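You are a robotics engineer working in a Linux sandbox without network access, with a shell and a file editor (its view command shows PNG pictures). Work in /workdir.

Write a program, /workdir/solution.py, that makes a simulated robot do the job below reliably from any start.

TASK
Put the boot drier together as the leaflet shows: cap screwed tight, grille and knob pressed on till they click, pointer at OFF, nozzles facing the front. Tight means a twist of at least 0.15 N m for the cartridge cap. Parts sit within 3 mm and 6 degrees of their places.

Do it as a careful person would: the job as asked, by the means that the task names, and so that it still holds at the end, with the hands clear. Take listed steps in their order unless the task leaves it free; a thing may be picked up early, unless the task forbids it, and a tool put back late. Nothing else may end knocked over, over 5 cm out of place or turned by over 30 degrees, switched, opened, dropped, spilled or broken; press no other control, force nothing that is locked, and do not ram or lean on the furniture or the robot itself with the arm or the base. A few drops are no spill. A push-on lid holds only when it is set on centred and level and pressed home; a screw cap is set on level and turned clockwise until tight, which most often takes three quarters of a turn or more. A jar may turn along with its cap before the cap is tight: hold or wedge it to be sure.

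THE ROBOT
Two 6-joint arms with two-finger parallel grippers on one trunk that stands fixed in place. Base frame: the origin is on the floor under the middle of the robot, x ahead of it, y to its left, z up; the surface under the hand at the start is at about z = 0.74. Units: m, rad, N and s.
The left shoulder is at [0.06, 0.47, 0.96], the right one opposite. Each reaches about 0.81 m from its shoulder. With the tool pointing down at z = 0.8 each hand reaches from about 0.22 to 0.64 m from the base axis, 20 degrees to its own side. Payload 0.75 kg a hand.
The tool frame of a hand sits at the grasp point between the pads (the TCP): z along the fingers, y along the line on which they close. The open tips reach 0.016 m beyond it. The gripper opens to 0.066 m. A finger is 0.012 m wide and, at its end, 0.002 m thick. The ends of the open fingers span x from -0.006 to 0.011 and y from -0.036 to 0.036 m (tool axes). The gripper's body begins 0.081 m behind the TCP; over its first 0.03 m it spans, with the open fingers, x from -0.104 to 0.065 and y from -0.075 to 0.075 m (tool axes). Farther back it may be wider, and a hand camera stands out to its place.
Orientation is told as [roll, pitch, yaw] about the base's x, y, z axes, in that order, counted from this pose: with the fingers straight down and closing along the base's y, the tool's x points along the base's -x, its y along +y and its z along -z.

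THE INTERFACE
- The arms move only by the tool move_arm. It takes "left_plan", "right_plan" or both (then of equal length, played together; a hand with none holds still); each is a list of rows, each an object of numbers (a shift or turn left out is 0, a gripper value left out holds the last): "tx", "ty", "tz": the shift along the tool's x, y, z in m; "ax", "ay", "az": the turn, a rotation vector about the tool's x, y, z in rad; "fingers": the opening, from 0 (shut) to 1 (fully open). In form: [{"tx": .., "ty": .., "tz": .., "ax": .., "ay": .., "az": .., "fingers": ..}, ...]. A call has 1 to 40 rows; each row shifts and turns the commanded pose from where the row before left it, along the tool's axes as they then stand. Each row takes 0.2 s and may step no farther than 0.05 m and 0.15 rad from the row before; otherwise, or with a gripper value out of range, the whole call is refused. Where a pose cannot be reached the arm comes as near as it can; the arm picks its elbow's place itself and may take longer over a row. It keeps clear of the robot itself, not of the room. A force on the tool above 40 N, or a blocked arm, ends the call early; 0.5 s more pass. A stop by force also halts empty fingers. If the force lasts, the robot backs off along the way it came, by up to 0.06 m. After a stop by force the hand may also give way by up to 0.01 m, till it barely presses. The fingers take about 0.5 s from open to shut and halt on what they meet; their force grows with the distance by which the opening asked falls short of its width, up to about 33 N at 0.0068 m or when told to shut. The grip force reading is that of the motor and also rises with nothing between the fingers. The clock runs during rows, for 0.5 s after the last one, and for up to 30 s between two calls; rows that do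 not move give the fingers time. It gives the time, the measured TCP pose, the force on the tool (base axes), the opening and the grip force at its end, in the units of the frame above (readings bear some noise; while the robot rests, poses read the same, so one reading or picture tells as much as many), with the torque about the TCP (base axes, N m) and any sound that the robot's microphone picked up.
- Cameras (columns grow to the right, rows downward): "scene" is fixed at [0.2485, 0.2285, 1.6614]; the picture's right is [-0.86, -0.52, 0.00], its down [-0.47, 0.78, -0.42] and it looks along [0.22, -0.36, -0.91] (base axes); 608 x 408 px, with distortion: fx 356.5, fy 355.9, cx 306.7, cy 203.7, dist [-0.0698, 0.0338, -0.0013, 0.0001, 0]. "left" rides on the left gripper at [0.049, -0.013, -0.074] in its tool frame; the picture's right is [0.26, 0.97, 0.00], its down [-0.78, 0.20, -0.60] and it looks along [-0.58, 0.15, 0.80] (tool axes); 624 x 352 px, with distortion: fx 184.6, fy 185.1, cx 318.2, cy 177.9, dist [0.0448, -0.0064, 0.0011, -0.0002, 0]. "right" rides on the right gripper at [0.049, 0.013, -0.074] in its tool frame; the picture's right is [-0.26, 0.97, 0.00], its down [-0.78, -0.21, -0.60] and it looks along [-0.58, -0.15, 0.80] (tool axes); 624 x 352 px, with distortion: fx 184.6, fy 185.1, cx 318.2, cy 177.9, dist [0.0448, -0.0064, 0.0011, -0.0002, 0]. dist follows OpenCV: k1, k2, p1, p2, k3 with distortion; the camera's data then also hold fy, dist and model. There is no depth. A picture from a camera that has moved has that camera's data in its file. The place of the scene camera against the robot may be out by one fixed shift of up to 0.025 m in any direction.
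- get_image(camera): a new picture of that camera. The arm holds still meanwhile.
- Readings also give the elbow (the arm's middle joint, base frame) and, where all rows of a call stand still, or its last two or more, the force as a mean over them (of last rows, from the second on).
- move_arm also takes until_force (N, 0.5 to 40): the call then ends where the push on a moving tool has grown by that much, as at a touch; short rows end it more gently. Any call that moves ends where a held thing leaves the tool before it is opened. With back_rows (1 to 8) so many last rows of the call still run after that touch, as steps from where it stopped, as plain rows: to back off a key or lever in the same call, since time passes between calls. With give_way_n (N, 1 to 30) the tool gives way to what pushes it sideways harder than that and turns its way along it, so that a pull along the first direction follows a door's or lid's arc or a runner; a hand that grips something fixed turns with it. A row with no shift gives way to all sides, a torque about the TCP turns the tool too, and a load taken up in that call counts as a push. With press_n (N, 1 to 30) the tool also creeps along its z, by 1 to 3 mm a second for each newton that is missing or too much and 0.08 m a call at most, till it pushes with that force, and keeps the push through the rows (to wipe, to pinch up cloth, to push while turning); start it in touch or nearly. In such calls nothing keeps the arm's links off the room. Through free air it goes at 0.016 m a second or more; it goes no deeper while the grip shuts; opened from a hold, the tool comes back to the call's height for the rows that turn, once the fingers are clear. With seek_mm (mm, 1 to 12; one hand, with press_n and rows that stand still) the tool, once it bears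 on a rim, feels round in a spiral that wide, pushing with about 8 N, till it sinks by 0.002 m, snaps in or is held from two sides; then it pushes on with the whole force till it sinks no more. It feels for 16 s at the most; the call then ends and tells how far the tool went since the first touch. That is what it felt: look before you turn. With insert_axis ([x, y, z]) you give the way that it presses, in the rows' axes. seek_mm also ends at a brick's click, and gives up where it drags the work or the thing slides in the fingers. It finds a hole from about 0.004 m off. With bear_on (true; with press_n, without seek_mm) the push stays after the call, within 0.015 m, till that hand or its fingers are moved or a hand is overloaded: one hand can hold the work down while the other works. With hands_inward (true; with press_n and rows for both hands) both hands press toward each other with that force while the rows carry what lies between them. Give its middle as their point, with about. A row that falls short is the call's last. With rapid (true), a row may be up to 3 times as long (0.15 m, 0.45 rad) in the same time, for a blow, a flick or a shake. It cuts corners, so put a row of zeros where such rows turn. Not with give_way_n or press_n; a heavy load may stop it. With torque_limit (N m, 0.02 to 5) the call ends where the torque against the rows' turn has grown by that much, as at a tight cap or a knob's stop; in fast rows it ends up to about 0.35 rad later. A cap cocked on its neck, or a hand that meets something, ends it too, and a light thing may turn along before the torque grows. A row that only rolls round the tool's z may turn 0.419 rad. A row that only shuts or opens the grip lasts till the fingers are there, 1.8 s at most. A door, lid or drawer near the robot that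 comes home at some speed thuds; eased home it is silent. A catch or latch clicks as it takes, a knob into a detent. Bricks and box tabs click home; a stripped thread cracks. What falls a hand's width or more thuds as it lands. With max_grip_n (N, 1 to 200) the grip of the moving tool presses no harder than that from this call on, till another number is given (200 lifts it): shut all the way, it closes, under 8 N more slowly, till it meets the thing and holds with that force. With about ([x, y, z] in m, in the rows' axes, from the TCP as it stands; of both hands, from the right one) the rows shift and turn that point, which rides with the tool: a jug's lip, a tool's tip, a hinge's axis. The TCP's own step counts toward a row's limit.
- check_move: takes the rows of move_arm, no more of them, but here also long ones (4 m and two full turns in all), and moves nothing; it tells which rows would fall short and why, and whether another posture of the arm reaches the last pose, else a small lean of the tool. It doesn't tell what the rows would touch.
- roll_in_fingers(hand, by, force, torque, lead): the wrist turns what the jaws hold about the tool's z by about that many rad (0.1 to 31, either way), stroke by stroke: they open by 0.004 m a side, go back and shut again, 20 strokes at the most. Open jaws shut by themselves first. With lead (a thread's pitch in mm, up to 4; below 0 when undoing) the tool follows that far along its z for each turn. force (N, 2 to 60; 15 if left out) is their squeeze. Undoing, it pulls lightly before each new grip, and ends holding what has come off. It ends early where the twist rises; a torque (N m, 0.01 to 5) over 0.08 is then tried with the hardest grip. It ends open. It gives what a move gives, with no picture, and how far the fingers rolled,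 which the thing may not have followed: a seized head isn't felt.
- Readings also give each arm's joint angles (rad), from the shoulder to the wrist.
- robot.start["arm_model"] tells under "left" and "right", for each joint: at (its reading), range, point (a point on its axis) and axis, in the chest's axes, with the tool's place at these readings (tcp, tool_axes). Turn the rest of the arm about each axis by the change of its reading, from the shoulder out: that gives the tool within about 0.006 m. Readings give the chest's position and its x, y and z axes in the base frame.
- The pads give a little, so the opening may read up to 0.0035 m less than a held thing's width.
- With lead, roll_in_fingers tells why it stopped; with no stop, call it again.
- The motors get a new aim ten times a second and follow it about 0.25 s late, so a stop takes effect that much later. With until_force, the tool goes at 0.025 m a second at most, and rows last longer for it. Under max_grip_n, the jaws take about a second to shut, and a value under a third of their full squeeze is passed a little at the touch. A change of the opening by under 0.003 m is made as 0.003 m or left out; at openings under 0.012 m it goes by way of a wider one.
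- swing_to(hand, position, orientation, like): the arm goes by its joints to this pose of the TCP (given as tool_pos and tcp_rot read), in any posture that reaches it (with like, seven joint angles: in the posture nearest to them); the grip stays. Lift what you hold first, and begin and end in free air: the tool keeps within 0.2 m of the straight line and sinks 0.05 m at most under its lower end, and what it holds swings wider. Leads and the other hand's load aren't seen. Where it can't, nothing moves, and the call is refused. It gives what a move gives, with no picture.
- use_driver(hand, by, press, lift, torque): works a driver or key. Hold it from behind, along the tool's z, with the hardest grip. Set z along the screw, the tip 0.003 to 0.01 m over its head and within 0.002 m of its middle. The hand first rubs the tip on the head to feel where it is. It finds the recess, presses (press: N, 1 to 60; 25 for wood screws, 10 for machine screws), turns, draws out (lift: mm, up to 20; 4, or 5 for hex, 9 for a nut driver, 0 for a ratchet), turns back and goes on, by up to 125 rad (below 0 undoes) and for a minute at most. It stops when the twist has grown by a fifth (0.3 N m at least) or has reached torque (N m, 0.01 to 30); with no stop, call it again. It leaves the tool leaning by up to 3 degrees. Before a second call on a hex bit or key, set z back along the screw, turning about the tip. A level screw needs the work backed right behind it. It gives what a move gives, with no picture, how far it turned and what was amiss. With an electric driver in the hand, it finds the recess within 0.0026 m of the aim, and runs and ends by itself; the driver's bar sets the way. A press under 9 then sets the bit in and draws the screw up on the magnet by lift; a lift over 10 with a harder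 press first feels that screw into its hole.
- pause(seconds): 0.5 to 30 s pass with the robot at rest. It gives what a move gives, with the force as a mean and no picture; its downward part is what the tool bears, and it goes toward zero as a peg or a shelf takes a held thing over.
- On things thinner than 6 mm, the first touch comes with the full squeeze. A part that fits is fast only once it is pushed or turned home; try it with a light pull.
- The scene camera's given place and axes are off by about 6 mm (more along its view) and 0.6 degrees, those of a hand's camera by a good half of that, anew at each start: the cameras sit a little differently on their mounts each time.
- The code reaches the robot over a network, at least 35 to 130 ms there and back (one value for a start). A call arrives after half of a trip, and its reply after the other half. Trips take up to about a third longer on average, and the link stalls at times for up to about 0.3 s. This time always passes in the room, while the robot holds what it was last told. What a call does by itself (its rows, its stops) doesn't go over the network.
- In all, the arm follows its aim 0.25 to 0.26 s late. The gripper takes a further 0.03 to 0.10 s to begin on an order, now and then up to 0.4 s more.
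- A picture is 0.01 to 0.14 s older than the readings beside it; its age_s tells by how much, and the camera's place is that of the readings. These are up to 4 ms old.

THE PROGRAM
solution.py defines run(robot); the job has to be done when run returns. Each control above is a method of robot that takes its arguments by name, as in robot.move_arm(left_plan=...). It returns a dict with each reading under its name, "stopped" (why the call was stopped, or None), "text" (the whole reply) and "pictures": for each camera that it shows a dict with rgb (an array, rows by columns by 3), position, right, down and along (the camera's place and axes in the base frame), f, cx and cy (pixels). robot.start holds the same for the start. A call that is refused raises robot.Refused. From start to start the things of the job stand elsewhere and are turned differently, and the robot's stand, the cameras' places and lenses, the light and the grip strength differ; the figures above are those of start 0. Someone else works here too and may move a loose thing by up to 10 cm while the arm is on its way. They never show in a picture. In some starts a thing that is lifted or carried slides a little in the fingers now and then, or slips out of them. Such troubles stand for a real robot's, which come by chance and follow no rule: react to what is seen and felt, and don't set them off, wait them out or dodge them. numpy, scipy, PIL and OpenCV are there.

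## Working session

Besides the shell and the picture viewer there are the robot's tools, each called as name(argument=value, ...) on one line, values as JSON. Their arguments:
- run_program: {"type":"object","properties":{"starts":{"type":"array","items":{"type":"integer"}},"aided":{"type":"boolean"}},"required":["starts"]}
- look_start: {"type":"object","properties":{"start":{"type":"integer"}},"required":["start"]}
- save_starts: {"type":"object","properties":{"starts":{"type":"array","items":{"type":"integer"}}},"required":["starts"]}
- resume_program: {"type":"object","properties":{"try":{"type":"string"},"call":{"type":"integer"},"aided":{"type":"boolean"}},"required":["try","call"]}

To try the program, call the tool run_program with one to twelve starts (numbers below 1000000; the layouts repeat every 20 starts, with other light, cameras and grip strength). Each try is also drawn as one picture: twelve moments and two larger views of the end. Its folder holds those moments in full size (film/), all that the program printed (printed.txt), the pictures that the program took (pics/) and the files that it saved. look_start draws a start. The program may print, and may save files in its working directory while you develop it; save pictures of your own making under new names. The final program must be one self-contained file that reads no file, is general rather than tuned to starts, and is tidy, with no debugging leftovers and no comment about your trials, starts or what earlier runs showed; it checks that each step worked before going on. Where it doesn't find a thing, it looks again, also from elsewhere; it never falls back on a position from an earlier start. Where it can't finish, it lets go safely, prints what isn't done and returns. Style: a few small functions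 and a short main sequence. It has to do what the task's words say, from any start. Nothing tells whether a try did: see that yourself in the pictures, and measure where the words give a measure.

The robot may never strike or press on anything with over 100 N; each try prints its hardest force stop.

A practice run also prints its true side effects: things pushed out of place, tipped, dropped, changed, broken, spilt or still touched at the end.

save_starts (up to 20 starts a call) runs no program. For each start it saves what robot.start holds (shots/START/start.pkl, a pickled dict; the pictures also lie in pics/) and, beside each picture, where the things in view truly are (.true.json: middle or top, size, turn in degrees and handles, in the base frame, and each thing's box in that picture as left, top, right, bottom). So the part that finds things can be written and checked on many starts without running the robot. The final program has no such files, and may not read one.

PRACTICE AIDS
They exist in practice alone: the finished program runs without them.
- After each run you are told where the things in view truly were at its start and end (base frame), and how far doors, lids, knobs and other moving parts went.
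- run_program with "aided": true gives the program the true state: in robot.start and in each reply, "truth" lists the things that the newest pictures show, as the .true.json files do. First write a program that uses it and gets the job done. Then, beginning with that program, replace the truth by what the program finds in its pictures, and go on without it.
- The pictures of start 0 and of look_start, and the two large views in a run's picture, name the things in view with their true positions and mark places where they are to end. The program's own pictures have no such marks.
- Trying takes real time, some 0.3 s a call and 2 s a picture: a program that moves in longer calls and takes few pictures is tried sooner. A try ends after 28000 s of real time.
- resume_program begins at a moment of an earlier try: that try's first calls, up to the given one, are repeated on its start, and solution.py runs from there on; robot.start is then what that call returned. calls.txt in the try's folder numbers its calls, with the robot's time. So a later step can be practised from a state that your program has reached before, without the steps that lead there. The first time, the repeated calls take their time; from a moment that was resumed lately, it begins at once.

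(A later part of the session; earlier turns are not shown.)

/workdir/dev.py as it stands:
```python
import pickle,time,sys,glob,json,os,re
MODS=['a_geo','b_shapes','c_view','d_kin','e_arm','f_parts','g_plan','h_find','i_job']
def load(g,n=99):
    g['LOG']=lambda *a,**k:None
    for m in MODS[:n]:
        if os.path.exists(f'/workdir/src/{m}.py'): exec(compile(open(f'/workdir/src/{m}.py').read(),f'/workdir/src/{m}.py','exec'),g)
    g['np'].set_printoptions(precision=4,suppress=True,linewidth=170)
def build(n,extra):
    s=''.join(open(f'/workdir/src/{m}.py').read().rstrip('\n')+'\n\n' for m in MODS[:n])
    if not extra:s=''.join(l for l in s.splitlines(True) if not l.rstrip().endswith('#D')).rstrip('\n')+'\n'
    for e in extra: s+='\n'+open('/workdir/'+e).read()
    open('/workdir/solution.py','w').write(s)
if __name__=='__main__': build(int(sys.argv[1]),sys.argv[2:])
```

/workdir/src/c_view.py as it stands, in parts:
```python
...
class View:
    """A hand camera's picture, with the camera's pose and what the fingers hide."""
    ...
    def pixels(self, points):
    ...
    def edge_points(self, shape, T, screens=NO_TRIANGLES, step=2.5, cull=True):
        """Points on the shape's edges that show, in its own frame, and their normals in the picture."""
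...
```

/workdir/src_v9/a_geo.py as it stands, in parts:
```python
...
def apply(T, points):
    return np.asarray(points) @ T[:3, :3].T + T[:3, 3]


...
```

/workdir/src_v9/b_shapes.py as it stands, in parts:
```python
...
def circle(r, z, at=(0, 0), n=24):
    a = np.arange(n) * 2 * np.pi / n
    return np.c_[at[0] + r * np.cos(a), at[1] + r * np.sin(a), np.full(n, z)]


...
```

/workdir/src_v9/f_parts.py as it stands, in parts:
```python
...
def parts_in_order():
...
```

run_program(starts=[210,211,212,213,214,215,216,217,218,219])

```text
start 210: the program ran to its end; ended at 803 s after 381 calls; force stops 0; side effects: none; picture: runs/035_start210/film.png
truly, at the start (base frame, m): boot drier base middle [0.373, 0.078, 0.775], turned -89.0 degrees; pleated air filter middle [0.226, 0.265, 0.75], turned -71.0 degrees; scent cartridge middle [0.503, 0.054, 0.765], turned 82.0 degrees; drip catcher middle [0.305, -0.164, 0.749], turned 88.0 degrees; air duct middle [0.503, 0.183, 0.819], turned 150.0 degrees; shoe nozzle middle [0.464, 0.263, 0.774], turned 71.0 degrees; air duct middle [0.502, -0.124, 0.819], turned 132.0 degrees; shoe nozzle middle [0.411, -0.105, 0.774], turned -79.0 degrees; duct brace middle [0.217, 0.059, 0.747], turned -86.0 degrees; filter grille middle [0.325, 0.282, 0.747], turned 96.0 degrees; cartridge cap middle [0.397, 0.335, 0.753], turned -95.0 degrees; timer knob middle [0.225, -0.104, 0.75], turned -120.0 degrees; suede brush middle [0.318, -0.315, 0.749], turned -90.0 degrees; spare laces middle [0.395, -0.315, 0.748], turned -90.0 degrees; blue lace strap middle [0.365, 0.437, 0.757], turned -90.0 degrees; red lace strap middle [0.325, 0.437, 0.757], turned -90.0 degrees
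truly, at the end (base frame, m): boot drier base middle [0.373, 0.078, 0.775], turned -89.0 degrees; pleated air filter middle [0.413, 0.079, 0.799], turned 91.0 degrees; drip catcher middle [0.333, 0.078, 0.802], turned -89.0 degrees; air duct middle [0.411, 0.159, 0.853], turned 91.0 degrees; shoe nozzle middle [0.409, 0.158, 0.947], turned -89.0 degrees; air duct middle [0.415, -0.001, 0.853], turned 91.0 degrees; shoe nozzle middle [0.412, -0.001, 0.947], turned -89.0 degrees; duct brace middle [0.413, 0.079, 0.906], turned 91.0 degrees; filter grille middle [0.413, 0.079, 0.808], turned 91.0 degrees; cartridge cap middle [0.331, 0.174, 0.814], turned -45.0 degrees; timer knob middle [0.331, -0.02, 0.811], turned -88.0 degrees; tongue of the washed left trainer middle [0.362, 0.552, 0.828], turned to -0.0 degrees (shut 0.0, open 50.0); green lace strap middle [0.245, 0.437, 0.757], turned -90.0 degrees; white lace strap middle [0.285, 0.437, 0.757], turned -90.0 degrees; red lace strap middle [0.325, 0.437, 0.757], turned -90.0 degrees; brown box left front ear middle [0.26, -0.417, 0.741], turned to -0.0 degrees (shut 90.0, open 0.0)
truly, parts that move: tongue of the washed left trainer turns from 0 (shut) to 50 (open) degrees: -0 at the start, -0 to -0 on the way, -0 at the end; brown box left front ear turns from 90 (shut) to 0 (open) degrees: -0 at the start, -0 to -0 on the way, -0 at the end; brown box left lid wing turns from 90 (shut) to 0 (open) degrees: 0 at the start, 0 to 0 on the way, 0 at the end
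calls 380 real 748 s cpu 111 MB 310
The boot drier is put together.

start 211: the program ran to its end; ended at 854 s after 414 calls; force stops 0; side effects: none; picture: runs/035_start211/film.png
truly, at the start (base frame, m): boot drier base middle [0.411, 0.06, 0.775], turned -92.0 degrees; pleated air filter middle [0.288, 0.311, 0.75], turned -77.0 degrees; scent cartridge middle [0.533, 0.193, 0.765], turned 15.0 degrees; drip catcher middle [0.387, -0.172, 0.749], turned -83.0 degrees; air duct middle [0.565, 0.35, 0.819], turned 17.0 degrees; shoe nozzle middle [0.542, 0.254, 0.774], turned -25.0 degrees; air duct middle [0.546, 0.089, 0.819], turned -31.0 degrees; shoe nozzle middle [0.492, -0.15, 0.774], turned -82.0 degrees; duct brace middle [0.271, 0.061, 0.747], turned -86.0 degrees; filter grille middle [0.375, 0.301, 0.747], turned 78.0 degrees; cartridge cap middle [0.467, 0.282, 0.753], turned -101.0 degrees; timer knob middle [0.258, -0.094, 0.75], turned -124.0 degrees; suede brush middle [0.368, -0.315, 0.749], turned -90.0 degrees; red polish tin middle [0.285, -0.315, 0.748], turned -90.0 degrees; spare laces middle [0.445, -0.315, 0.748], turned -90.0 degrees; suede eraser middle [0.522, -0.315, 0.748], turned -90.0 degrees
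truly, at the end (base frame, m): boot drier base middle [0.411, 0.06, 0.775], turned -92.0 degrees; pleated air filter middle [0.452, 0.058, 0.799], turned -92.0 degrees; drip catcher middle [0.372, 0.062, 0.802], turned 88.0 degrees; air duct middle [0.454, 0.138, 0.853], turned -92.0 degrees; shoe nozzle middle [0.452, 0.138, 0.947], turned -92.0 degrees; air duct middle [0.449, -0.022, 0.853], turned -91.0 degrees; shoe nozzle middle [0.446, -0.022, 0.947], turned -92.0 degrees; duct brace middle [0.452, 0.058, 0.906], turned 88.0 degrees; filter grille middle [0.451, 0.059, 0.808], turned 87.0 degrees; cartridge cap middle [0.374, 0.158, 0.814], turned -125.0 degrees; timer knob middle [0.364, -0.036, 0.811], turned -94.0 degrees; tongue of the washed left trainer middle [0.412, 0.552, 0.828], turned to -0.0 degrees (shut 0.0, open 50.0); green lace strap middle [0.295, 0.437, 0.757], turned -90.0 degrees; white lace strap middle [0.335, 0.437, 0.757], turned -90.0 degrees; red lace strap middle [0.375, 0.437, 0.757], turned -90.0 degrees; brown box left front ear middle [0.31, -0.417, 0.741], turned to -0.0 degrees (shut 90.0, open 0.0)
truly, parts that move: tongue of the washed left trainer turns from 0 (shut) to 50 (open) degrees: -0 at the start, -0 to -0 on the way, -0 at the end; brown box left front ear turns from 90 (shut) to 0 (open) degrees: -0 at the start, -0 to -0 on the way, -0 at the end; brown box inner wall turns from 90 (shut) to 0 (open) degrees: 0 at the start, 0 to 0 on the way, 0 at the end; brown box left side turns from 90 (shut) to 0 (open) degrees: 0 at the start, 0 to 0 on the way, 0 at the end
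Trying again: the knob doesn't sit right for pressing
calls 411 real 832 s cpu 116 MB 311
The boot drier is put together.

start 212: the program ran to its end; ended at 738 s after 376 calls; force stops 0; side effects: none; picture: runs/035_start212/film.png
truly, at the start (base frame, m): boot drier base middle [0.365, 0.065, 0.775], turned -90.0 degrees; pleated air filter middle [0.213, 0.252, 0.75], turned -95.0 degrees; scent cartridge middle [0.226, 0.184, 0.765], turned 123.0 degrees; drip catcher middle [0.319, -0.168, 0.749], turned -99.0 degrees; air duct middle [0.488, 0.191, 0.819], turned 68.0 degrees; shoe nozzle middle [0.485, 0.285, 0.774], turned -122.0 degrees; air duct middle [0.501, -0.229, 0.819], turned -115.0 degrees; shoe nozzle middle [0.435, -0.133, 0.774], turned -61.0 degrees; duct brace middle [0.218, 0.03, 0.747], turned -88.0 degrees; filter grille middle [0.324, 0.322, 0.747], turned -168.0 degrees; cartridge cap middle [0.375, 0.248, 0.753], turned -76.0 degrees; timer knob middle [0.226, -0.154, 0.75], turned -156.0 degrees; spare laces middle [0.395, -0.315, 0.748], turned -90.0 degrees; suede brush middle [0.318, -0.315, 0.749], turned -90.0 degrees; suede eraser middle [0.472, -0.315, 0.748], turned -90.0 degrees; red polish tin middle [0.235, -0.315, 0.748], turned -90.0 degrees
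truly, at the end (base frame, m): boot drier base middle [0.365, 0.064, 0.775], turned -90.0 degrees; pleated air filter middle [0.405, 0.064, 0.799], turned 90.0 degrees; drip catcher middle [0.326, 0.065, 0.802], turned 90.0 degrees; air duct middle [0.406, 0.144, 0.853], turned -90.0 degrees; shoe nozzle middle [0.404, 0.145, 0.947], turned -90.0 degrees; air duct middle [0.406, -0.015, 0.853], turned -90.0 degrees; shoe nozzle middle [0.403, -0.015, 0.947], turned -90.0 degrees; duct brace middle [0.406, 0.065, 0.906], turned 90.0 degrees; filter grille middle [0.405, 0.064, 0.808], turned 90.0 degrees; cartridge cap middle [0.325, 0.161, 0.814], turned 139.0 degrees; timer knob middle [0.321, -0.033, 0.811], turned -93.0 degrees; tongue of the washed left trainer middle [0.362, 0.552, 0.828], turned to -0.0 degrees (shut 0.0, open 50.0); green lace strap middle [0.245, 0.437, 0.757], turned -90.0 degrees; white lace strap middle [0.285, 0.437, 0.757], turned -90.0 degrees; red lace strap middle [0.325, 0.437, 0.757], turned -90.0 degrees; brown box left front ear middle [0.26, -0.417, 0.741], turned to -0.0 degrees (shut 90.0, open 0.0)
truly, parts that move: tongue of the washed left trainer turns from 0 (shut) to 50 (open) degrees: -0 at the start, -0 to -0 on the way, -0 at the end; brown box left front ear turns from 90 (shut) to 0 (open) degrees: -0 at the start, -0 to -0 on the way, -0 at the end; brown box wall top turns from 90 (shut) to 0 (open) degrees: -0 at the start, -0 to -0 on the way, -0 at the end; brown box left back ear turns from 90 (shut) to 0 (open) degrees: 0 at the start, 0 to 0 on the way, 0 at the end; brown box left lid wing turns from 90 (shut) to 0 (open) degrees: 0 at the start, 0 to 0 on the way, 0 at the end; brown box left side turns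 from 90 (shut) to 0 (open) degrees: 0 at the start, 0 to 0 on the way, 0 at the end
calls 373 real 672 s cpu 85 MB 311
The boot drier is put together.

start 213: the program ran to its end; ended at 736 s after 371 calls; force stops 1, the hardest at 40 N; side effects: none; picture: runs/035_start213/film.png
truly, at the start (base frame, m): boot drier base middle [0.426, -0.026, 0.775], turned -90.0 degrees; pleated air filter middle [0.284, 0.219, 0.75], turned -76.0 degrees; scent cartridge middle [0.559, 0.084, 0.765], turned -45.0 degrees; drip catcher middle [0.329, -0.317, 0.749], turned -179.0 degrees; air duct middle [0.652, 0.238, 0.819], turned -36.0 degrees; shoe nozzle middle [0.524, 0.169, 0.774], turned -129.0 degrees; air duct middle [0.615, -0.308, 0.819], turned -49.0 degrees; shoe nozzle middle [0.468, -0.226, 0.774], turned -95.0 degrees; duct brace middle [0.274, 0.017, 0.747], turned -83.0 degrees; filter grille middle [0.383, 0.178, 0.747], turned 179.0 degrees; cartridge cap middle [0.49, 0.247, 0.753], turned -175.0 degrees; timer knob middle [0.305, -0.181, 0.75], turned 164.0 degrees; suede brush middle [0.368, -0.415, 0.749], turned -90.0 degrees; white lace strap middle [0.335, 0.337, 0.757], turned -90.0 degrees; red lace strap middle [0.375, 0.337, 0.757], turned -90.0 degrees; green lace strap middle [0.295, 0.337, 0.757], turned -90.0 degrees
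truly, at the end (base frame, m): boot drier base middle [0.427, -0.027, 0.775], turned -91.0 degrees; pleated air filter middle [0.467, -0.027, 0.799], turned 89.0 degrees; drip catcher middle [0.387, -0.026, 0.802], turned -91.0 degrees; air duct middle [0.468, 0.053, 0.853], turned -90.0 degrees; shoe nozzle middle [0.466, 0.053, 0.947], turned -90.0 degrees; air duct middle [0.466, -0.108, 0.853], turned -91.0 degrees; shoe nozzle middle [0.463, -0.108, 0.947], turned -91.0 degrees; duct brace middle [0.467, -0.027, 0.906], turned -91.0 degrees; filter grille middle [0.467, -0.027, 0.808], turned 89.0 degrees; cartridge cap middle [0.388, 0.071, 0.814], turned -170.0 degrees; timer knob middle [0.381, -0.123, 0.811], turned -91.0 degrees; tongue of the washed left trainer middle [0.412, 0.452, 0.828], turned to -0.0 degrees (shut 0.0, open 50.0); red polish tin middle [0.285, -0.415, 0.748], turned -90.0 degrees; green lace strap middle [0.295, 0.337, 0.757], turned -90.0 degrees; white lace strap middle [0.335, 0.337, 0.757], turned -90.0 degrees; suede brush middle [0.368, -0.415, 0.749], turned -90.0 degrees
truly, parts that move: tongue of the washed left trainer turns from 0 (shut) to 50 (open) degrees: -0 at the start, -0 to -0 on the way, -0 at the end; brown box left back ear turns from 90 (shut) to 0 (open) degrees: 0 at the start, 0 to 0 on the way, 0 at the end; brown box left front ear turns from 90 (shut) to 0 (open) degrees: -0 at the start, -0 to -0 on the way, -0 at the end; brown box left side turns from 90 (shut) to 0 (open) degrees: 0 at the start, 0 to 0 on the way, 0 at the end; brown box left lid wing turns from 90 (shut) to 0 (open) degrees: 0 at the start, 0 to 0 on the way, 0 at the end
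calls 368 real 678 s cpu 73 MB 309
The boot drier is put together.

start 214: the program ran to its end; ended at 814 s after 392 calls; force stops 0; side effects: none; picture: runs/035_start214/film.png
truly, at the start (base frame, m): boot drier base middle [0.392, -0.04, 0.775], turned -92.0 degrees; pleated air filter middle [0.226, 0.206, 0.75], turned -78.0 degrees; scent cartridge middle [0.462, 0.194, 0.765], turned 113.0 degrees; drip catcher middle [0.367, -0.267, 0.749], turned -85.0 degrees; air duct middle [0.571, 0.23, 0.819], turned -72.0 degrees; shoe nozzle middle [0.395, 0.172, 0.774], turned 36.0 degrees; air duct middle [0.473, -0.34, 0.819], turned 131.0 degrees; shoe nozzle middle [0.478, -0.225, 0.774], turned -64.0 degrees; duct brace middle [0.234, -0.025, 0.747], turned -82.0 degrees; filter grille middle [0.313, 0.183, 0.747], turned -82.0 degrees; cartridge cap middle [0.392, 0.246, 0.753], turned -88.0 degrees; timer knob middle [0.238, -0.243, 0.75], turned -144.0 degrees; leaflet middle [0.621, -0.032, 0.88], turned -86.0 degrees; suede brush middle [0.318, -0.415, 0.749], turned -90.0 degrees; red polish tin middle [0.235, -0.415, 0.748], turned -90.0 degrees; white lace strap middle [0.285, 0.337, 0.757], turned -90.0 degrees
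truly, at the end (base frame, m): boot drier base middle [0.391, -0.04, 0.775], turned -92.0 degrees; pleated air filter middle [0.431, -0.041, 0.799], turned 89.0 degrees; drip catcher middle [0.351, -0.038, 0.802], turned -92.0 degrees; air duct middle [0.433, 0.04, 0.853], turned -92.0 degrees; shoe nozzle middle [0.431, 0.039, 0.947], turned -91.0 degrees; air duct middle [0.429, -0.12, 0.853], turned -91.0 degrees; shoe nozzle middle [0.426, -0.12, 0.947], turned -91.0 degrees; duct brace middle [0.431, -0.04, 0.906], turned -91.0 degrees; filter grille middle [0.431, -0.041, 0.808], turned -91.0 degrees; cartridge cap middle [0.353, 0.058, 0.814], turned -50.0 degrees; timer knob middle [0.344, -0.135, 0.811], turned -91.0 degrees; tongue of the washed left trainer middle [0.362, 0.452, 0.828], turned to -0.0 degrees (shut 0.0, open 50.0); green lace strap middle [0.245, 0.337, 0.757], turned -90.0 degrees; white lace strap middle [0.285, 0.337, 0.757], turned -90.0 degrees; red polish tin middle [0.235, -0.415, 0.748], turned -90.0 degrees; washed left trainer middle [0.36, 0.454, 0.801], turned 90.0 degrees
truly, parts that move: tongue of the washed left trainer turns from 0 (shut) to 50 (open) degrees: -0 at the start, -0 to -0 on the way, -0 at the end; brown box left back ear turns from 90 (shut) to 0 (open) degrees: 0 at the start, 0 to 0 on the way, 0 at the end; brown box left side turns from 90 (shut) to 0 (open) degrees: 0 at the start, 0 to 0 on the way, 0 at the end
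calls 391 real 777 s cpu 133 MB 308
The boot drier is put together.

start 215: the program ran to its end; ended at 817 s after 401 calls; force stops 1, the hardest at 40 N; side effects: none; picture: runs/035_start215/film.png
truly, at the start (base frame, m): boot drier base middle [0.454, -0.07, 0.775], turned -87.0 degrees; pleated air filter middle [0.319, 0.089, 0.75], turned -76.0 degrees; scent cartridge middle [0.575, 0.159, 0.765], turned 96.0 degrees; drip catcher middle [0.518, -0.37, 0.749], turned 0.0 degrees; air duct middle [0.39, 0.196, 0.819], turned 173.0 degrees; shoe nozzle middle [0.495, 0.126, 0.774], turned -88.0 degrees; air duct middle [0.586, -0.191, 0.819], turned -107.0 degrees; shoe nozzle middle [0.538, -0.276, 0.774], turned -42.0 degrees; duct brace middle [0.321, -0.099, 0.747], turned -91.0 degrees; filter grille middle [0.418, 0.12, 0.747], turned -90.0 degrees; cartridge cap middle [0.489, 0.19, 0.753], turned -85.0 degrees; timer knob middle [0.311, -0.305, 0.75], turned -158.0 degrees; green lace strap middle [0.345, 0.287, 0.757], turned -90.0 degrees; white lace strap middle [0.385, 0.287, 0.757], turned -90.0 degrees; red lace strap middle [0.425, 0.287, 0.757], turned -90.0 degrees; suede brush middle [0.418, -0.465, 0.749], turned -90.0 degrees
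truly, at the end (base frame, m): boot drier base middle [0.454, -0.07, 0.775], turned -87.0 degrees; pleated air filter middle [0.493, -0.068, 0.799], turned -88.0 degrees; drip catcher middle [0.414, -0.072, 0.802], turned 93.0 degrees; air duct middle [0.489, 0.012, 0.853], turned -87.0 degrees; shoe nozzle middle [0.487, 0.011, 0.947], turned -86.0 degrees; air duct middle [0.498, -0.148, 0.853], turned -87.0 degrees; shoe nozzle middle [0.616, -0.089, 0.758], turned -21.0 degrees; duct brace middle [0.493, -0.068, 0.906], turned 93.0 degrees; filter grille middle [0.493, -0.068, 0.808], turned -89.0 degrees; cartridge cap middle [0.408, 0.024, 0.814], turned -89.0 degrees; timer knob middle [0.415, -0.17, 0.811], turned -86.0 degrees; tongue of the washed left trainer middle [0.462, 0.402, 0.828], turned to -0.0 degrees (shut 0.0, open 50.0); red polish tin middle [0.335, -0.465, 0.748], turned -90.0 degrees; green lace strap middle [0.345, 0.287, 0.757], turned -90.0 degrees; white lace strap middle [0.385, 0.287, 0.757], turned -90.0 degrees; suede brush middle [0.418, -0.465, 0.749], turned -90.0 degrees
truly, parts that move: tongue of the washed left trainer turns from 0 (shut) to 50 (open) degrees: -0 at the start, -0 to -0 on the way, -0 at the end; brown box left back ear turns from 90 (shut) to 0 (open) degrees: 0 at the start, 0 to 0 on the way, 0 at the end; brown box left front ear turns from 90 (shut) to 0 (open) degrees: -0 at the start, -0 to -0 on the way, -0 at the end
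calls 398 real 745 s cpu 101 MB 308
The boot drier is put together.

start 216: the program ran to its end; ended at 701 s after 365 calls; force stops 0; side effects: none; picture: runs/035_start216/film.png
truly, at the start (base frame, m): boot drier base middle [0.358, -0.03, 0.775], turned -87.0 degrees; pleated air filter middle [0.22, 0.217, 0.75], turned -73.0 degrees; scent cartridge middle [0.295, 0.242, 0.765], turned -37.0 degrees; drip catcher middle [0.409, -0.318, 0.749], turned 16.0 degrees; air duct middle [0.491, 0.15, 0.819], turned 148.0 degrees; shoe nozzle middle [0.415, 0.164, 0.774], turned -113.0 degrees; air duct middle [0.501, -0.068, 0.819], turned 0.0 degrees; shoe nozzle middle [0.313, -0.232, 0.774], turned -74.0 degrees; duct brace middle [0.212, 0.015, 0.747], turned -90.0 degrees; filter grille middle [0.317, 0.16, 0.747], turned -84.0 degrees; cartridge cap middle [0.446, 0.243, 0.753], turned -89.0 degrees; timer knob middle [0.234, -0.259, 0.75], turned -163.0 degrees; suede eraser middle [0.472, -0.415, 0.748], turned -90.0 degrees; spare laces middle [0.395, -0.415, 0.748], turned -90.0 degrees; suede brush middle [0.318, -0.415, 0.749], turned -90.0 degrees; brown box left back ear middle [0.433, -0.517, 0.741], turned to 0.0 degrees (shut 90.0, open 0.0)
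truly, at the end (base frame, m): boot drier base middle [0.358, -0.029, 0.775], turned -87.0 degrees; pleated air filter middle [0.398, -0.027, 0.799], turned 93.0 degrees; drip catcher middle [0.319, -0.031, 0.802], turned 93.0 degrees; air duct middle [0.394, 0.053, 0.853], turned 93.0 degrees; shoe nozzle middle [0.391, 0.052, 0.947], turned -87.0 degrees; air duct middle [0.403, -0.107, 0.853], turned 93.0 degrees; shoe nozzle middle [0.399, -0.107, 0.947], turned -87.0 degrees; duct brace middle [0.399, -0.027, 0.906], turned 93.0 degrees; filter grille middle [0.398, -0.027, 0.808], turned 93.0 degrees; cartridge cap middle [0.313, 0.066, 0.814], turned 139.0 degrees; timer knob middle [0.319, -0.128, 0.811], turned -87.0 degrees; tongue of the washed left trainer middle [0.362, 0.452, 0.828], turned to -0.0 degrees (shut 0.0, open 50.0); green lace strap middle [0.245, 0.337, 0.757], turned -90.0 degrees; white lace strap middle [0.285, 0.337, 0.757], turned -90.0 degrees; washed left trainer middle [0.36, 0.454, 0.801], turned 90.0 degrees; red polish tin middle [0.235, -0.415, 0.748], turned -90.0 degrees
truly, parts that move: brown box left back ear turns from 90 (shut) to 0 (open) degrees: 0 at the start, 0 to 0 on the way, 0 at the end; tongue of the washed left trainer turns from 0 (shut) to 50 (open) degrees: -0 at the start, -0 to -0 on the way, -0 at the end; brown box left front ear turns from 90 (shut) to 0 (open) degrees: -0 at the start, -0 to -0 on the way, -0 at the end
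calls 362 real 677 s cpu 84 MB 310
The boot drier is put together.

start 217: the program ran to its end; ended at 704 s after 375 calls; force stops 1, the hardest at 40 N; side effects: none; picture: runs/035_start217/film.png
truly, at the start (base frame, m): boot drier base middle [0.455, -0.024, 0.775], turned -92.0 degrees; pleated air filter middle [0.356, 0.256, 0.75], turned 6.0 degrees; scent cartridge middle [0.569, 0.075, 0.765], turned -99.0 degrees; drip catcher middle [0.364, -0.329, 0.749], turned -178.0 degrees; air duct middle [0.695, 0.259, 0.819], turned -46.0 degrees; shoe nozzle middle [0.518, 0.164, 0.774], turned -120.0 degrees; air duct middle [0.559, -0.319, 0.819], turned -130.0 degrees; shoe nozzle middle [0.521, -0.21, 0.774], turned -79.0 degrees; duct brace middle [0.306, -0.074, 0.747], turned -87.0 degrees; filter grille middle [0.413, 0.169, 0.747], turned -88.0 degrees; cartridge cap middle [0.589, 0.211, 0.753], turned -84.0 degrees; timer knob middle [0.429, -0.248, 0.75], turned -17.0 degrees; green lace strap middle [0.345, 0.337, 0.757], turned -90.0 degrees; white lace strap middle [0.385, 0.337, 0.757], turned -90.0 degrees; red polish tin middle [0.335, -0.415, 0.748], turned -90.0 degrees; red lace strap middle [0.425, 0.337, 0.757], turned -90.0 degrees
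truly, at the end (base frame, m): boot drier base middle [0.457, -0.024, 0.775], turned -93.0 degrees; pleated air filter middle [0.497, -0.026, 0.799], turned 87.0 degrees; drip catcher middle [0.417, -0.022, 0.802], turned 88.0 degrees; air duct middle [0.501, 0.054, 0.853], turned -92.0 degrees; shoe nozzle middle [0.498, 0.054, 0.947], turned -91.0 degrees; air duct middle [0.494, -0.106, 0.853], turned -93.0 degrees; shoe nozzle middle [0.492, -0.105, 0.947], turned -93.0 degrees; duct brace middle [0.497, -0.026, 0.906], turned 87.0 degrees; filter grille middle [0.497, -0.026, 0.808], turned -93.0 degrees; cartridge cap middle [0.421, 0.074, 0.814], turned -78.0 degrees; timer knob middle [0.409, -0.119, 0.811], turned -92.0 degrees; tongue of the washed left trainer middle [0.462, 0.452, 0.828], turned to -0.0 degrees (shut 0.0, open 50.0); red polish tin middle [0.335, -0.415, 0.748], turned -90.0 degrees; green lace strap middle [0.345, 0.337, 0.757], turned -90.0 degrees; white lace strap middle [0.385, 0.337, 0.757], turned -90.0 degrees; brown box left front ear middle [0.361, -0.517, 0.741], turned to -0.0 degrees (shut 90.0, open 0.0)
truly, parts that move: tongue of the washed left trainer turns from 0 (shut) to 50 (open) degrees: -0 at the start, -0 to -0 on the way, -0 at the end; brown box left front ear turns from 90 (shut) to 0 (open) degrees: -0 at the start, -0 to -0 on the way, -0 at the end; brown box left back ear turns from 90 (shut) to 0 (open) degrees: 0 at the start, 0 to 0 on the way, 0 at the end
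Trying again: the shoe nozzle is no longer where it was
calls 372 real 660 s cpu 103 MB 312
The boot drier is put together.

start 218: the program ran to its end; ended at 1039 s after 494 calls; force stops 1, the hardest at 40 N; side effects: none; picture: runs/035_start218/film.png
truly, at the start (base frame, m): boot drier base middle [0.399, 0.01, 0.775], turned -88.0 degrees; pleated air filter middle [0.293, 0.204, 0.75], turned -115.0 degrees; scent cartridge middle [0.534, 0.0, 0.765], turned 115.0 degrees; drip catcher middle [0.489, -0.208, 0.749], turned -79.0 degrees; air duct middle [0.63, 0.283, 0.819], turned -159.0 degrees; shoe nozzle middle [0.463, 0.202, 0.774], turned -143.0 degrees; air duct middle [0.405, -0.258, 0.819], turned -5.0 degrees; shoe nozzle middle [0.376, -0.171, 0.774], turned -80.0 degrees; duct brace middle [0.259, 0.047, 0.747], turned -92.0 degrees; filter grille middle [0.374, 0.253, 0.747], turned -103.0 degrees; cartridge cap middle [0.522, 0.294, 0.753], turned -91.0 degrees; timer knob middle [0.305, -0.247, 0.75], turned -160.0 degrees; white lace strap middle [0.335, 0.387, 0.757], turned -90.0 degrees; red lace strap middle [0.375, 0.387, 0.757], turned -90.0 degrees; green lace strap middle [0.295, 0.387, 0.757], turned -90.0 degrees; blue lace strap middle [0.415, 0.387, 0.757], turned -90.0 degrees
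truly, at the end (base frame, m): boot drier base middle [0.399, 0.01, 0.775], turned -88.0 degrees; pleated air filter middle [0.439, 0.011, 0.799], turned 91.0 degrees; drip catcher middle [0.359, 0.009, 0.802], turned 92.0 degrees; air duct middle [0.437, 0.09, 0.853], turned 92.0 degrees; shoe nozzle middle [0.434, 0.09, 0.947], turned -88.0 degrees; air duct middle [0.441, -0.069, 0.853], turned 92.0 degrees; shoe nozzle middle [0.438, -0.068, 0.947], turned -88.0 degrees; duct brace middle [0.439, 0.011, 0.906], turned 92.0 degrees; filter grille middle [0.439, 0.011, 0.808], turned 92.0 degrees; cartridge cap middle [0.356, 0.106, 0.814], turned -28.0 degrees; timer knob middle [0.357, -0.088, 0.811], turned -89.0 degrees; tongue of the washed left trainer middle [0.411, 0.502, 0.828], turned to -0.0 degrees (shut 0.0, open 50.0); green lace strap middle [0.295, 0.387, 0.757], turned -90.0 degrees; white lace strap middle [0.335, 0.387, 0.757], turned -90.0 degrees; red polish tin middle [0.285, -0.365, 0.748], turned -90.0 degrees; red lace strap middle [0.375, 0.387, 0.757], turned -90.0 degrees
truly, parts that move: tongue of the washed left trainer turns from 0 (shut) to 50 (open) degrees: -0 at the start, -0 to -0 on the way, -0 at the end; brown box left side turns from 90 (shut) to 0 (open) degrees: 0 at the start, 0 to 0 on the way, 0 at the end; brown box left front ear turns from 90 (shut) to 0 (open) degrees: -0 at the start, -0 to -0 on the way, -0 at the end
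Trying again: the knob doesn't sit right for pressing
Trying again: the shoe nozzle is not in the fingers
calls 491 real 919 s cpu 158 MB 309
The boot drier is put together.

start 219: the program ran to its end; ended at 722 s after 375 calls; force stops 0; side effects: none; picture: runs/035_start219/film.png
truly, at the start (base frame, m): boot drier base middle [0.475, -0.017, 0.775], turned -88.0 degrees; pleated air filter middle [0.298, 0.165, 0.75], turned -92.0 degrees; scent cartridge middle [0.593, 0.029, 0.765], turned 117.0 degrees; drip catcher middle [0.471, -0.3, 0.749], turned 174.0 degrees; air duct middle [0.623, 0.239, 0.819], turned 4.0 degrees; shoe nozzle middle [0.527, 0.172, 0.774], turned -162.0 degrees; air duct middle [0.598, -0.221, 0.819], turned -154.0 degrees; shoe nozzle middle [0.503, -0.212, 0.774], turned -66.0 degrees; duct brace middle [0.326, -0.009, 0.747], turned -85.0 degrees; filter grille middle [0.418, 0.17, 0.747], turned -87.0 degrees; cartridge cap middle [0.456, 0.249, 0.753], turned 55.0 degrees; timer knob middle [0.32, -0.224, 0.75], turned -138.0 degrees; red polish tin middle [0.335, -0.415, 0.748], turned -90.0 degrees; suede brush middle [0.418, -0.415, 0.749], turned -90.0 degrees; spare laces middle [0.495, -0.415, 0.748], turned -90.0 degrees; green lace strap middle [0.345, 0.337, 0.757], turned -90.0 degrees
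truly, at the end (base frame, m): boot drier base middle [0.475, -0.016, 0.775], turned -88.0 degrees; pleated air filter middle [0.516, -0.015, 0.799], turned -88.0 degrees; drip catcher middle [0.436, -0.017, 0.802], turned 92.0 degrees; air duct middle [0.513, 0.065, 0.853], turned -88.0 degrees; shoe nozzle middle [0.51, 0.064, 0.947], turned -88.0 degrees; air duct middle [0.519, -0.094, 0.853], turned -88.0 degrees; shoe nozzle middle [0.516, -0.094, 0.947], turned -88.0 degrees; duct brace middle [0.516, -0.015, 0.906], turned 92.0 degrees; filter grille middle [0.515, -0.014, 0.808], turned -88.0 degrees; cartridge cap middle [0.432, 0.08, 0.814], turned 43.0 degrees; timer knob middle [0.435, -0.114, 0.811], turned -87.0 degrees; tongue of the washed left trainer middle [0.462, 0.452, 0.828], turned to -0.0 degrees (shut 0.0, open 50.0); green lace strap middle [0.345, 0.337, 0.757], turned -90.0 degrees; red polish tin middle [0.335, -0.415, 0.748], turned -90.0 degrees; white lace strap middle [0.385, 0.337, 0.757], turned -90.0 degrees; brown box left front ear middle [0.36, -0.517, 0.741], turned to -0.0 degrees (shut 90.0, open 0.0)
truly, parts that move: tongue of the washed left trainer turns from 0 (shut) to 50 (open) degrees: -0 at the start, -0 to -0 on the way, -0 at the end; brown box left front ear turns from 90 (shut) to 0 (open) degrees: -0 at the start, -0 to -0 on the way, -0 at the end
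calls 372 real 653 s cpu 80 MB 310
The boot drier is put together.
```

```bash
cd /workdir && awk '/ shoe nozzle (left|right) /{p=1} p' runs/035_start215/log.txt | cut -c1-230; tail -5 runs/035_start215/calls.txt | cut -c1-200; cat t28.py
```

```text
325 shoe nozzle right angle 90 w 50 h 12 aside 0 ahead 0 lean 8 open 66 cost 0.1 to [ 80.   40.1 172.    0. ]
327       arrive [-1.6  1.2  6.9]
328    sight 0.76 220 [ 0.3 -0.1  0.5 -0.1 -0.1 -0.7] #71
329    at 52 [-0.8  0.2  1. ]
330    sight 0.79 258 [-0.2  0.5 -0.6 -0.2 -0.  -0.2] #72
331    at 34 [-0.5  1.  -0.3]
332    sight 0.78 311 [ 0.  -0.  -0.2  0.  -0.1  0.1] #73
333    at 16 [0.9 0.3 0.9]
334    sight 0.74 380 [ 0.1 -0.3 -0.1  0.  -0.   0. ] #74
335     settle [-1.8 -3.5 -2.2]
336     settle [-2.5 -0.4  0.5]
337     settle [0.6 0.1 1.5]
337    at 0 [0.6 0.1 1.5]
338    shut 48.9 of 49.5
340       arrive [ 0.7 -4.1  5.4]
341    held 0.54 414 [-0.9 -0.7 -0.9 -0.7  2.7 -0.3] slid 0.56 472 [ 1.3  0.3  0.4  0.2 -0.7  0.2]  #75
341    drier 0.65 1096 [-0.3  0.3  0.5 -0.3 -0.1 -0.4]
343    held 0.55 414 [-0.7 -0.2 -0.5 -0.1  1.2 -0.4] slid 0.53 478 [ 1.9  0.9  2.1  0.9 -3.5  1. ]  #76
343    drier 0.68 1090 [ 0.1  0.5  0.2 -0.1  0.1 -0.3]
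344     settle [ 0.2 -0.2 -3.5]
345    dip [-0.7  0.9  0.1] [13.5, 11.7, 6.9]
346       [move_arm] the right tool went since the first touch: [0.0068, 0.003, -0.0035]
346    seek [-3.9 10.5 -3.4]
348    lower 3.8 [-5.9, -10.5, 10.9]
349       [move_arm] heard: thud
351    drier 0.65 1419 [ 0.2 -1.9  0.7  0.6 -0.1 -0.7]
351    after 0.45 268 [-0.2 -1.8  1.1 -1.4 -0.  -0.1] other 0.45 278 [-0.3 -2.3  2.2 -1.  -0.1 -0.1] #77
353    drier 0.70 1365 [ 0.3 -2.   1.   0.7 -0.  -0.6]
353    after 0.46 220 [ 0.1 -0.9 -0.6 -0.7  0.3 -1.4] other 0.50 216 [-2.2  2.1  3.3  3.7  1.9  0.6] #78
353 shoe nozzle left angle 270 w 50 h 12 aside 0 ahead 0 lean -22 open 66 cost 2.8 to [-280.  -120.     0.    67.5]
354       arrive [ 0.1  0.  -2.4]
356       arrive [ 0.5 -0.9  3.4]
357    sight 0.72 158 [-0.8 -0.6 -0.6  0.2 -0.  -0.4] #79
358    at 52 [ 0.4  2.4 -0.3]
359    sight 0.85 176 [-0.3  0.   0.4  0.2 -0.   0.7] #80
360    at 34 [ 0.1 -1.2  1.3]
361    sight 0.81 205 [ 0.2  0.1  1.  -0.2 -0.  -0.1] #81
362    at 16 [0.5 2.6 0.8]
363    sight 0.80 188 [-0.1  0.2  0.2  0.2 -0.1 -0. ] #82
364     settle [-0.8 -1.8 -0.4]
364    at 0 [-0.8 -1.7 -0.4]
365    shut 48.9 of 49.5
367       arrive [3.9 2.8 6.6]
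368    held 0.54 197 [-0.9 -0.5  0.4 -0.5  0.1  0. ] slid 0.83 195 [-0.5 -0.1 -0.8 -0.4 -1.7 -0.4] !SLID #83
369     settle [ 0.9  0.2 -2.7]
370    lower 1.1 [-5.2, 8.3, 10.3]
373    sight 0.69 198 [-0.   0.8  1.2  0.2  0.   0.5] #84
373 shoe nozzle left angle 270 w 50 h 12 aside 0 ahead 0 lean -35 open 66 cost 1.5 to [-80.   40.1 172.    0. ]
375       arrive [1.  0.1 3.3]
376    sight 0.69 212 [-0.  -0.4 -0.2 -0.3  0.  -0.3] #85
377    at 52 [ 0.1 -0.9 -1.4]
378    sight 0.71 249 [ 0.3  0.  -0.4 -0.2  0.1 -0.1] #86
379    at 34 [-0.3 -0.6 -0.6]
380    sight 0.73 282 [-0.3 -0.4  0.2 -0.2  0.   0.1] #87
381    at 16 [-0.  -0.7 -0.8]
382    sight 0.64 306 [-0.1 -0.3 -0.1 -0.2  0.1 -0.1] #88
383     settle [0.4 1.2 2.7]
384     settle [-1.   0.4  0.3]
384    at 0 [-1.   0.5  0.3]
385    shut 49.1 of 49.5
387       arrive [3.2 2.1 3.1]
388    held 0.76 299 [-0.8 -0.2 -2.8 -0.3  1.9  0.3] slid 0.77 296 [-1.2  0.  -2.9  0.1  2.8  0.5]  #89
388    drier 0.76 413 [-0.8 -0.9 -0.9  0.2 -0.2 -0.3]
390    held 0.75 298 [-0.3  0.2 -0.1  0.3  0.7 -0.1] slid 0.76 296 [-0.3  0.2 -0.1  0.3  0.7 -0.1]  #90
390    drier 0.77 393 [-0.8 -0.9 -0.7  0.1 -0.1 -0.3]
391     settle [-1.  -0.5  6.7]
392     settle [-0.1  0.2  2.5]
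393    dip [-0.4 -0.3 -4.5] [1.0, -1.7, 4.6]
395    lower 2.6 [6.4, -11.7, 14.3]
398    drier 0.62 1055 [-0.3 -0.3 -0.8 -0.  -0.1 -0.6]
398    after 0.69 245 [ 0.6  0.   1.7 -0.4  0.1  0.5] other 0.78 248 [ 0.8 -0.1  2.1 -0.5 -0.2  0.4] #91
397 805.7 s move_arm
398 805.8 s get_image
399 808.1 s move_arm
400 810.6 s move_arm
401 817.0 s move_arm
from dev import *
load(globals(),9)
out=[]
for a in sys.argv[1:]:
    run,k=a.split(':');P=pickle.load(open(f'runs/{run}/log.pkl','rb'));im=np.asarray(P[int(k)]['pic']['rgb']).copy();cv2.putText(im,a,(4,16),0,0.5,(255,255,0));out.append(im)
if len(out)%2:out.append(out[0]*0)
cv2.imwrite('v/a.png',np.vstack([np.hstack(out[i:i+2]) for i in range(0,len(out),2)])[...,::-1])
```

View /workdir/runs/035_start215/film.png

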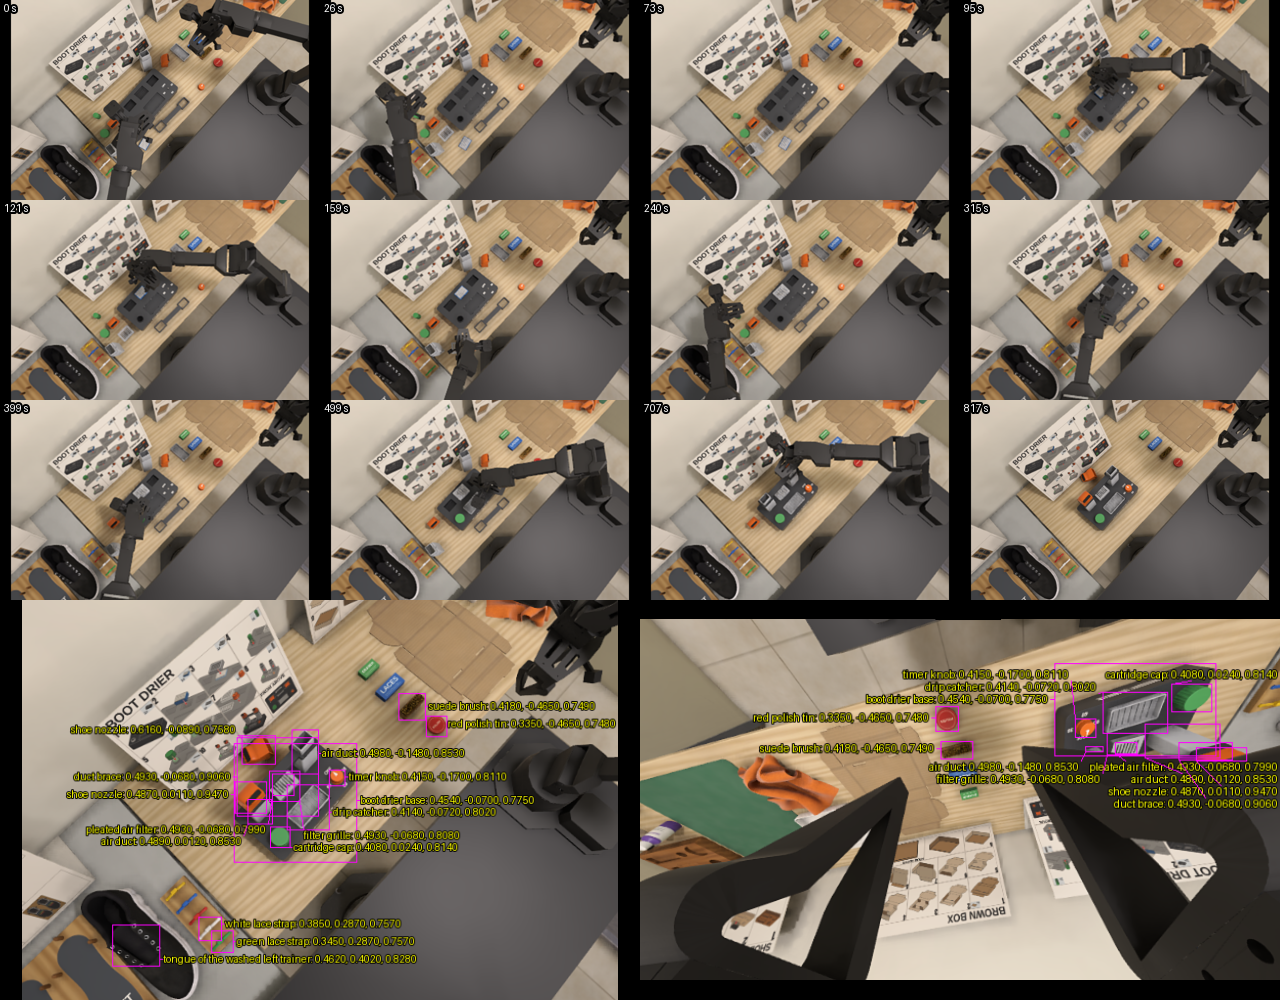

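```bash
cd /workdir && cat lg.py | head -30; cat > t66.py <<'EOF'
from dev import *
load(globals(),9)
# RUN:picno ... draws the model edges on the picture
out=[]
for a in sys.argv[1:]:
    run,k=a.split(':');P=pickle.load(open(f'runs/{run}/log.pkl','rb'))[int(k)]
    v=View(P['pic'],P['cam'],P['fingers']);part=[p for p in parts_in_order() if p.name==P['name']][0]
    im=cv2.resize(np.asarray(P['pic']['rgb']),None,fx=2,fy=2,interpolation=cv2.INTER_CUBIC)
    pts,_=v.edge_points(part.shape,P['T'])
    uv=v.pixels(apply(P['T'],pts))*2+0.5
    for u in uv: cv2.circle(im,tuple(map(int,np.rint(u))),1,(0,255,255),-1)
    c=np.clip(uv.mean(0),[310,200],[1248-310,704-200]).astype(int)
    im=im[c[1]-200:c[1]+200,c[0]-310:c[0]+310].copy()
    cv2.putText(im,a,(4,16),0,0.5,(255,255,0));out.append(im)
if len(out)%2:out.append(out[0]*0)
cv2.imwrite('v/a.png',np.vstack([np.hstack(out[i:i+2]) for i in range(0,len(out),2)])[...,::-1])
EOF
python3 t66.py 035_start215:74 035_start215:76 035_start215:77 035_start215:78
```

```text
import sys,re
# lg.py RUN name [regex to hide]
L=open(f'/workdir/runs/{sys.argv[1]}/log.txt').read().split('\n');on=False;hide=sys.argv[3] if len(sys.argv)>3 else r' (at|sight|settle) '
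for l in L:
    if re.match(r' *\d+ \w.* (left|right) angle',l):on=re.search(sys.argv[2],l[:20])
    if on and not re.search(hide,l):print(re.sub(r' +',' ',l).replace('[ ','[').replace(' ]',']').replace('; the commanded pose is now the measured one',';M').replace('(the readings are from after the stop)','')[:210])
```

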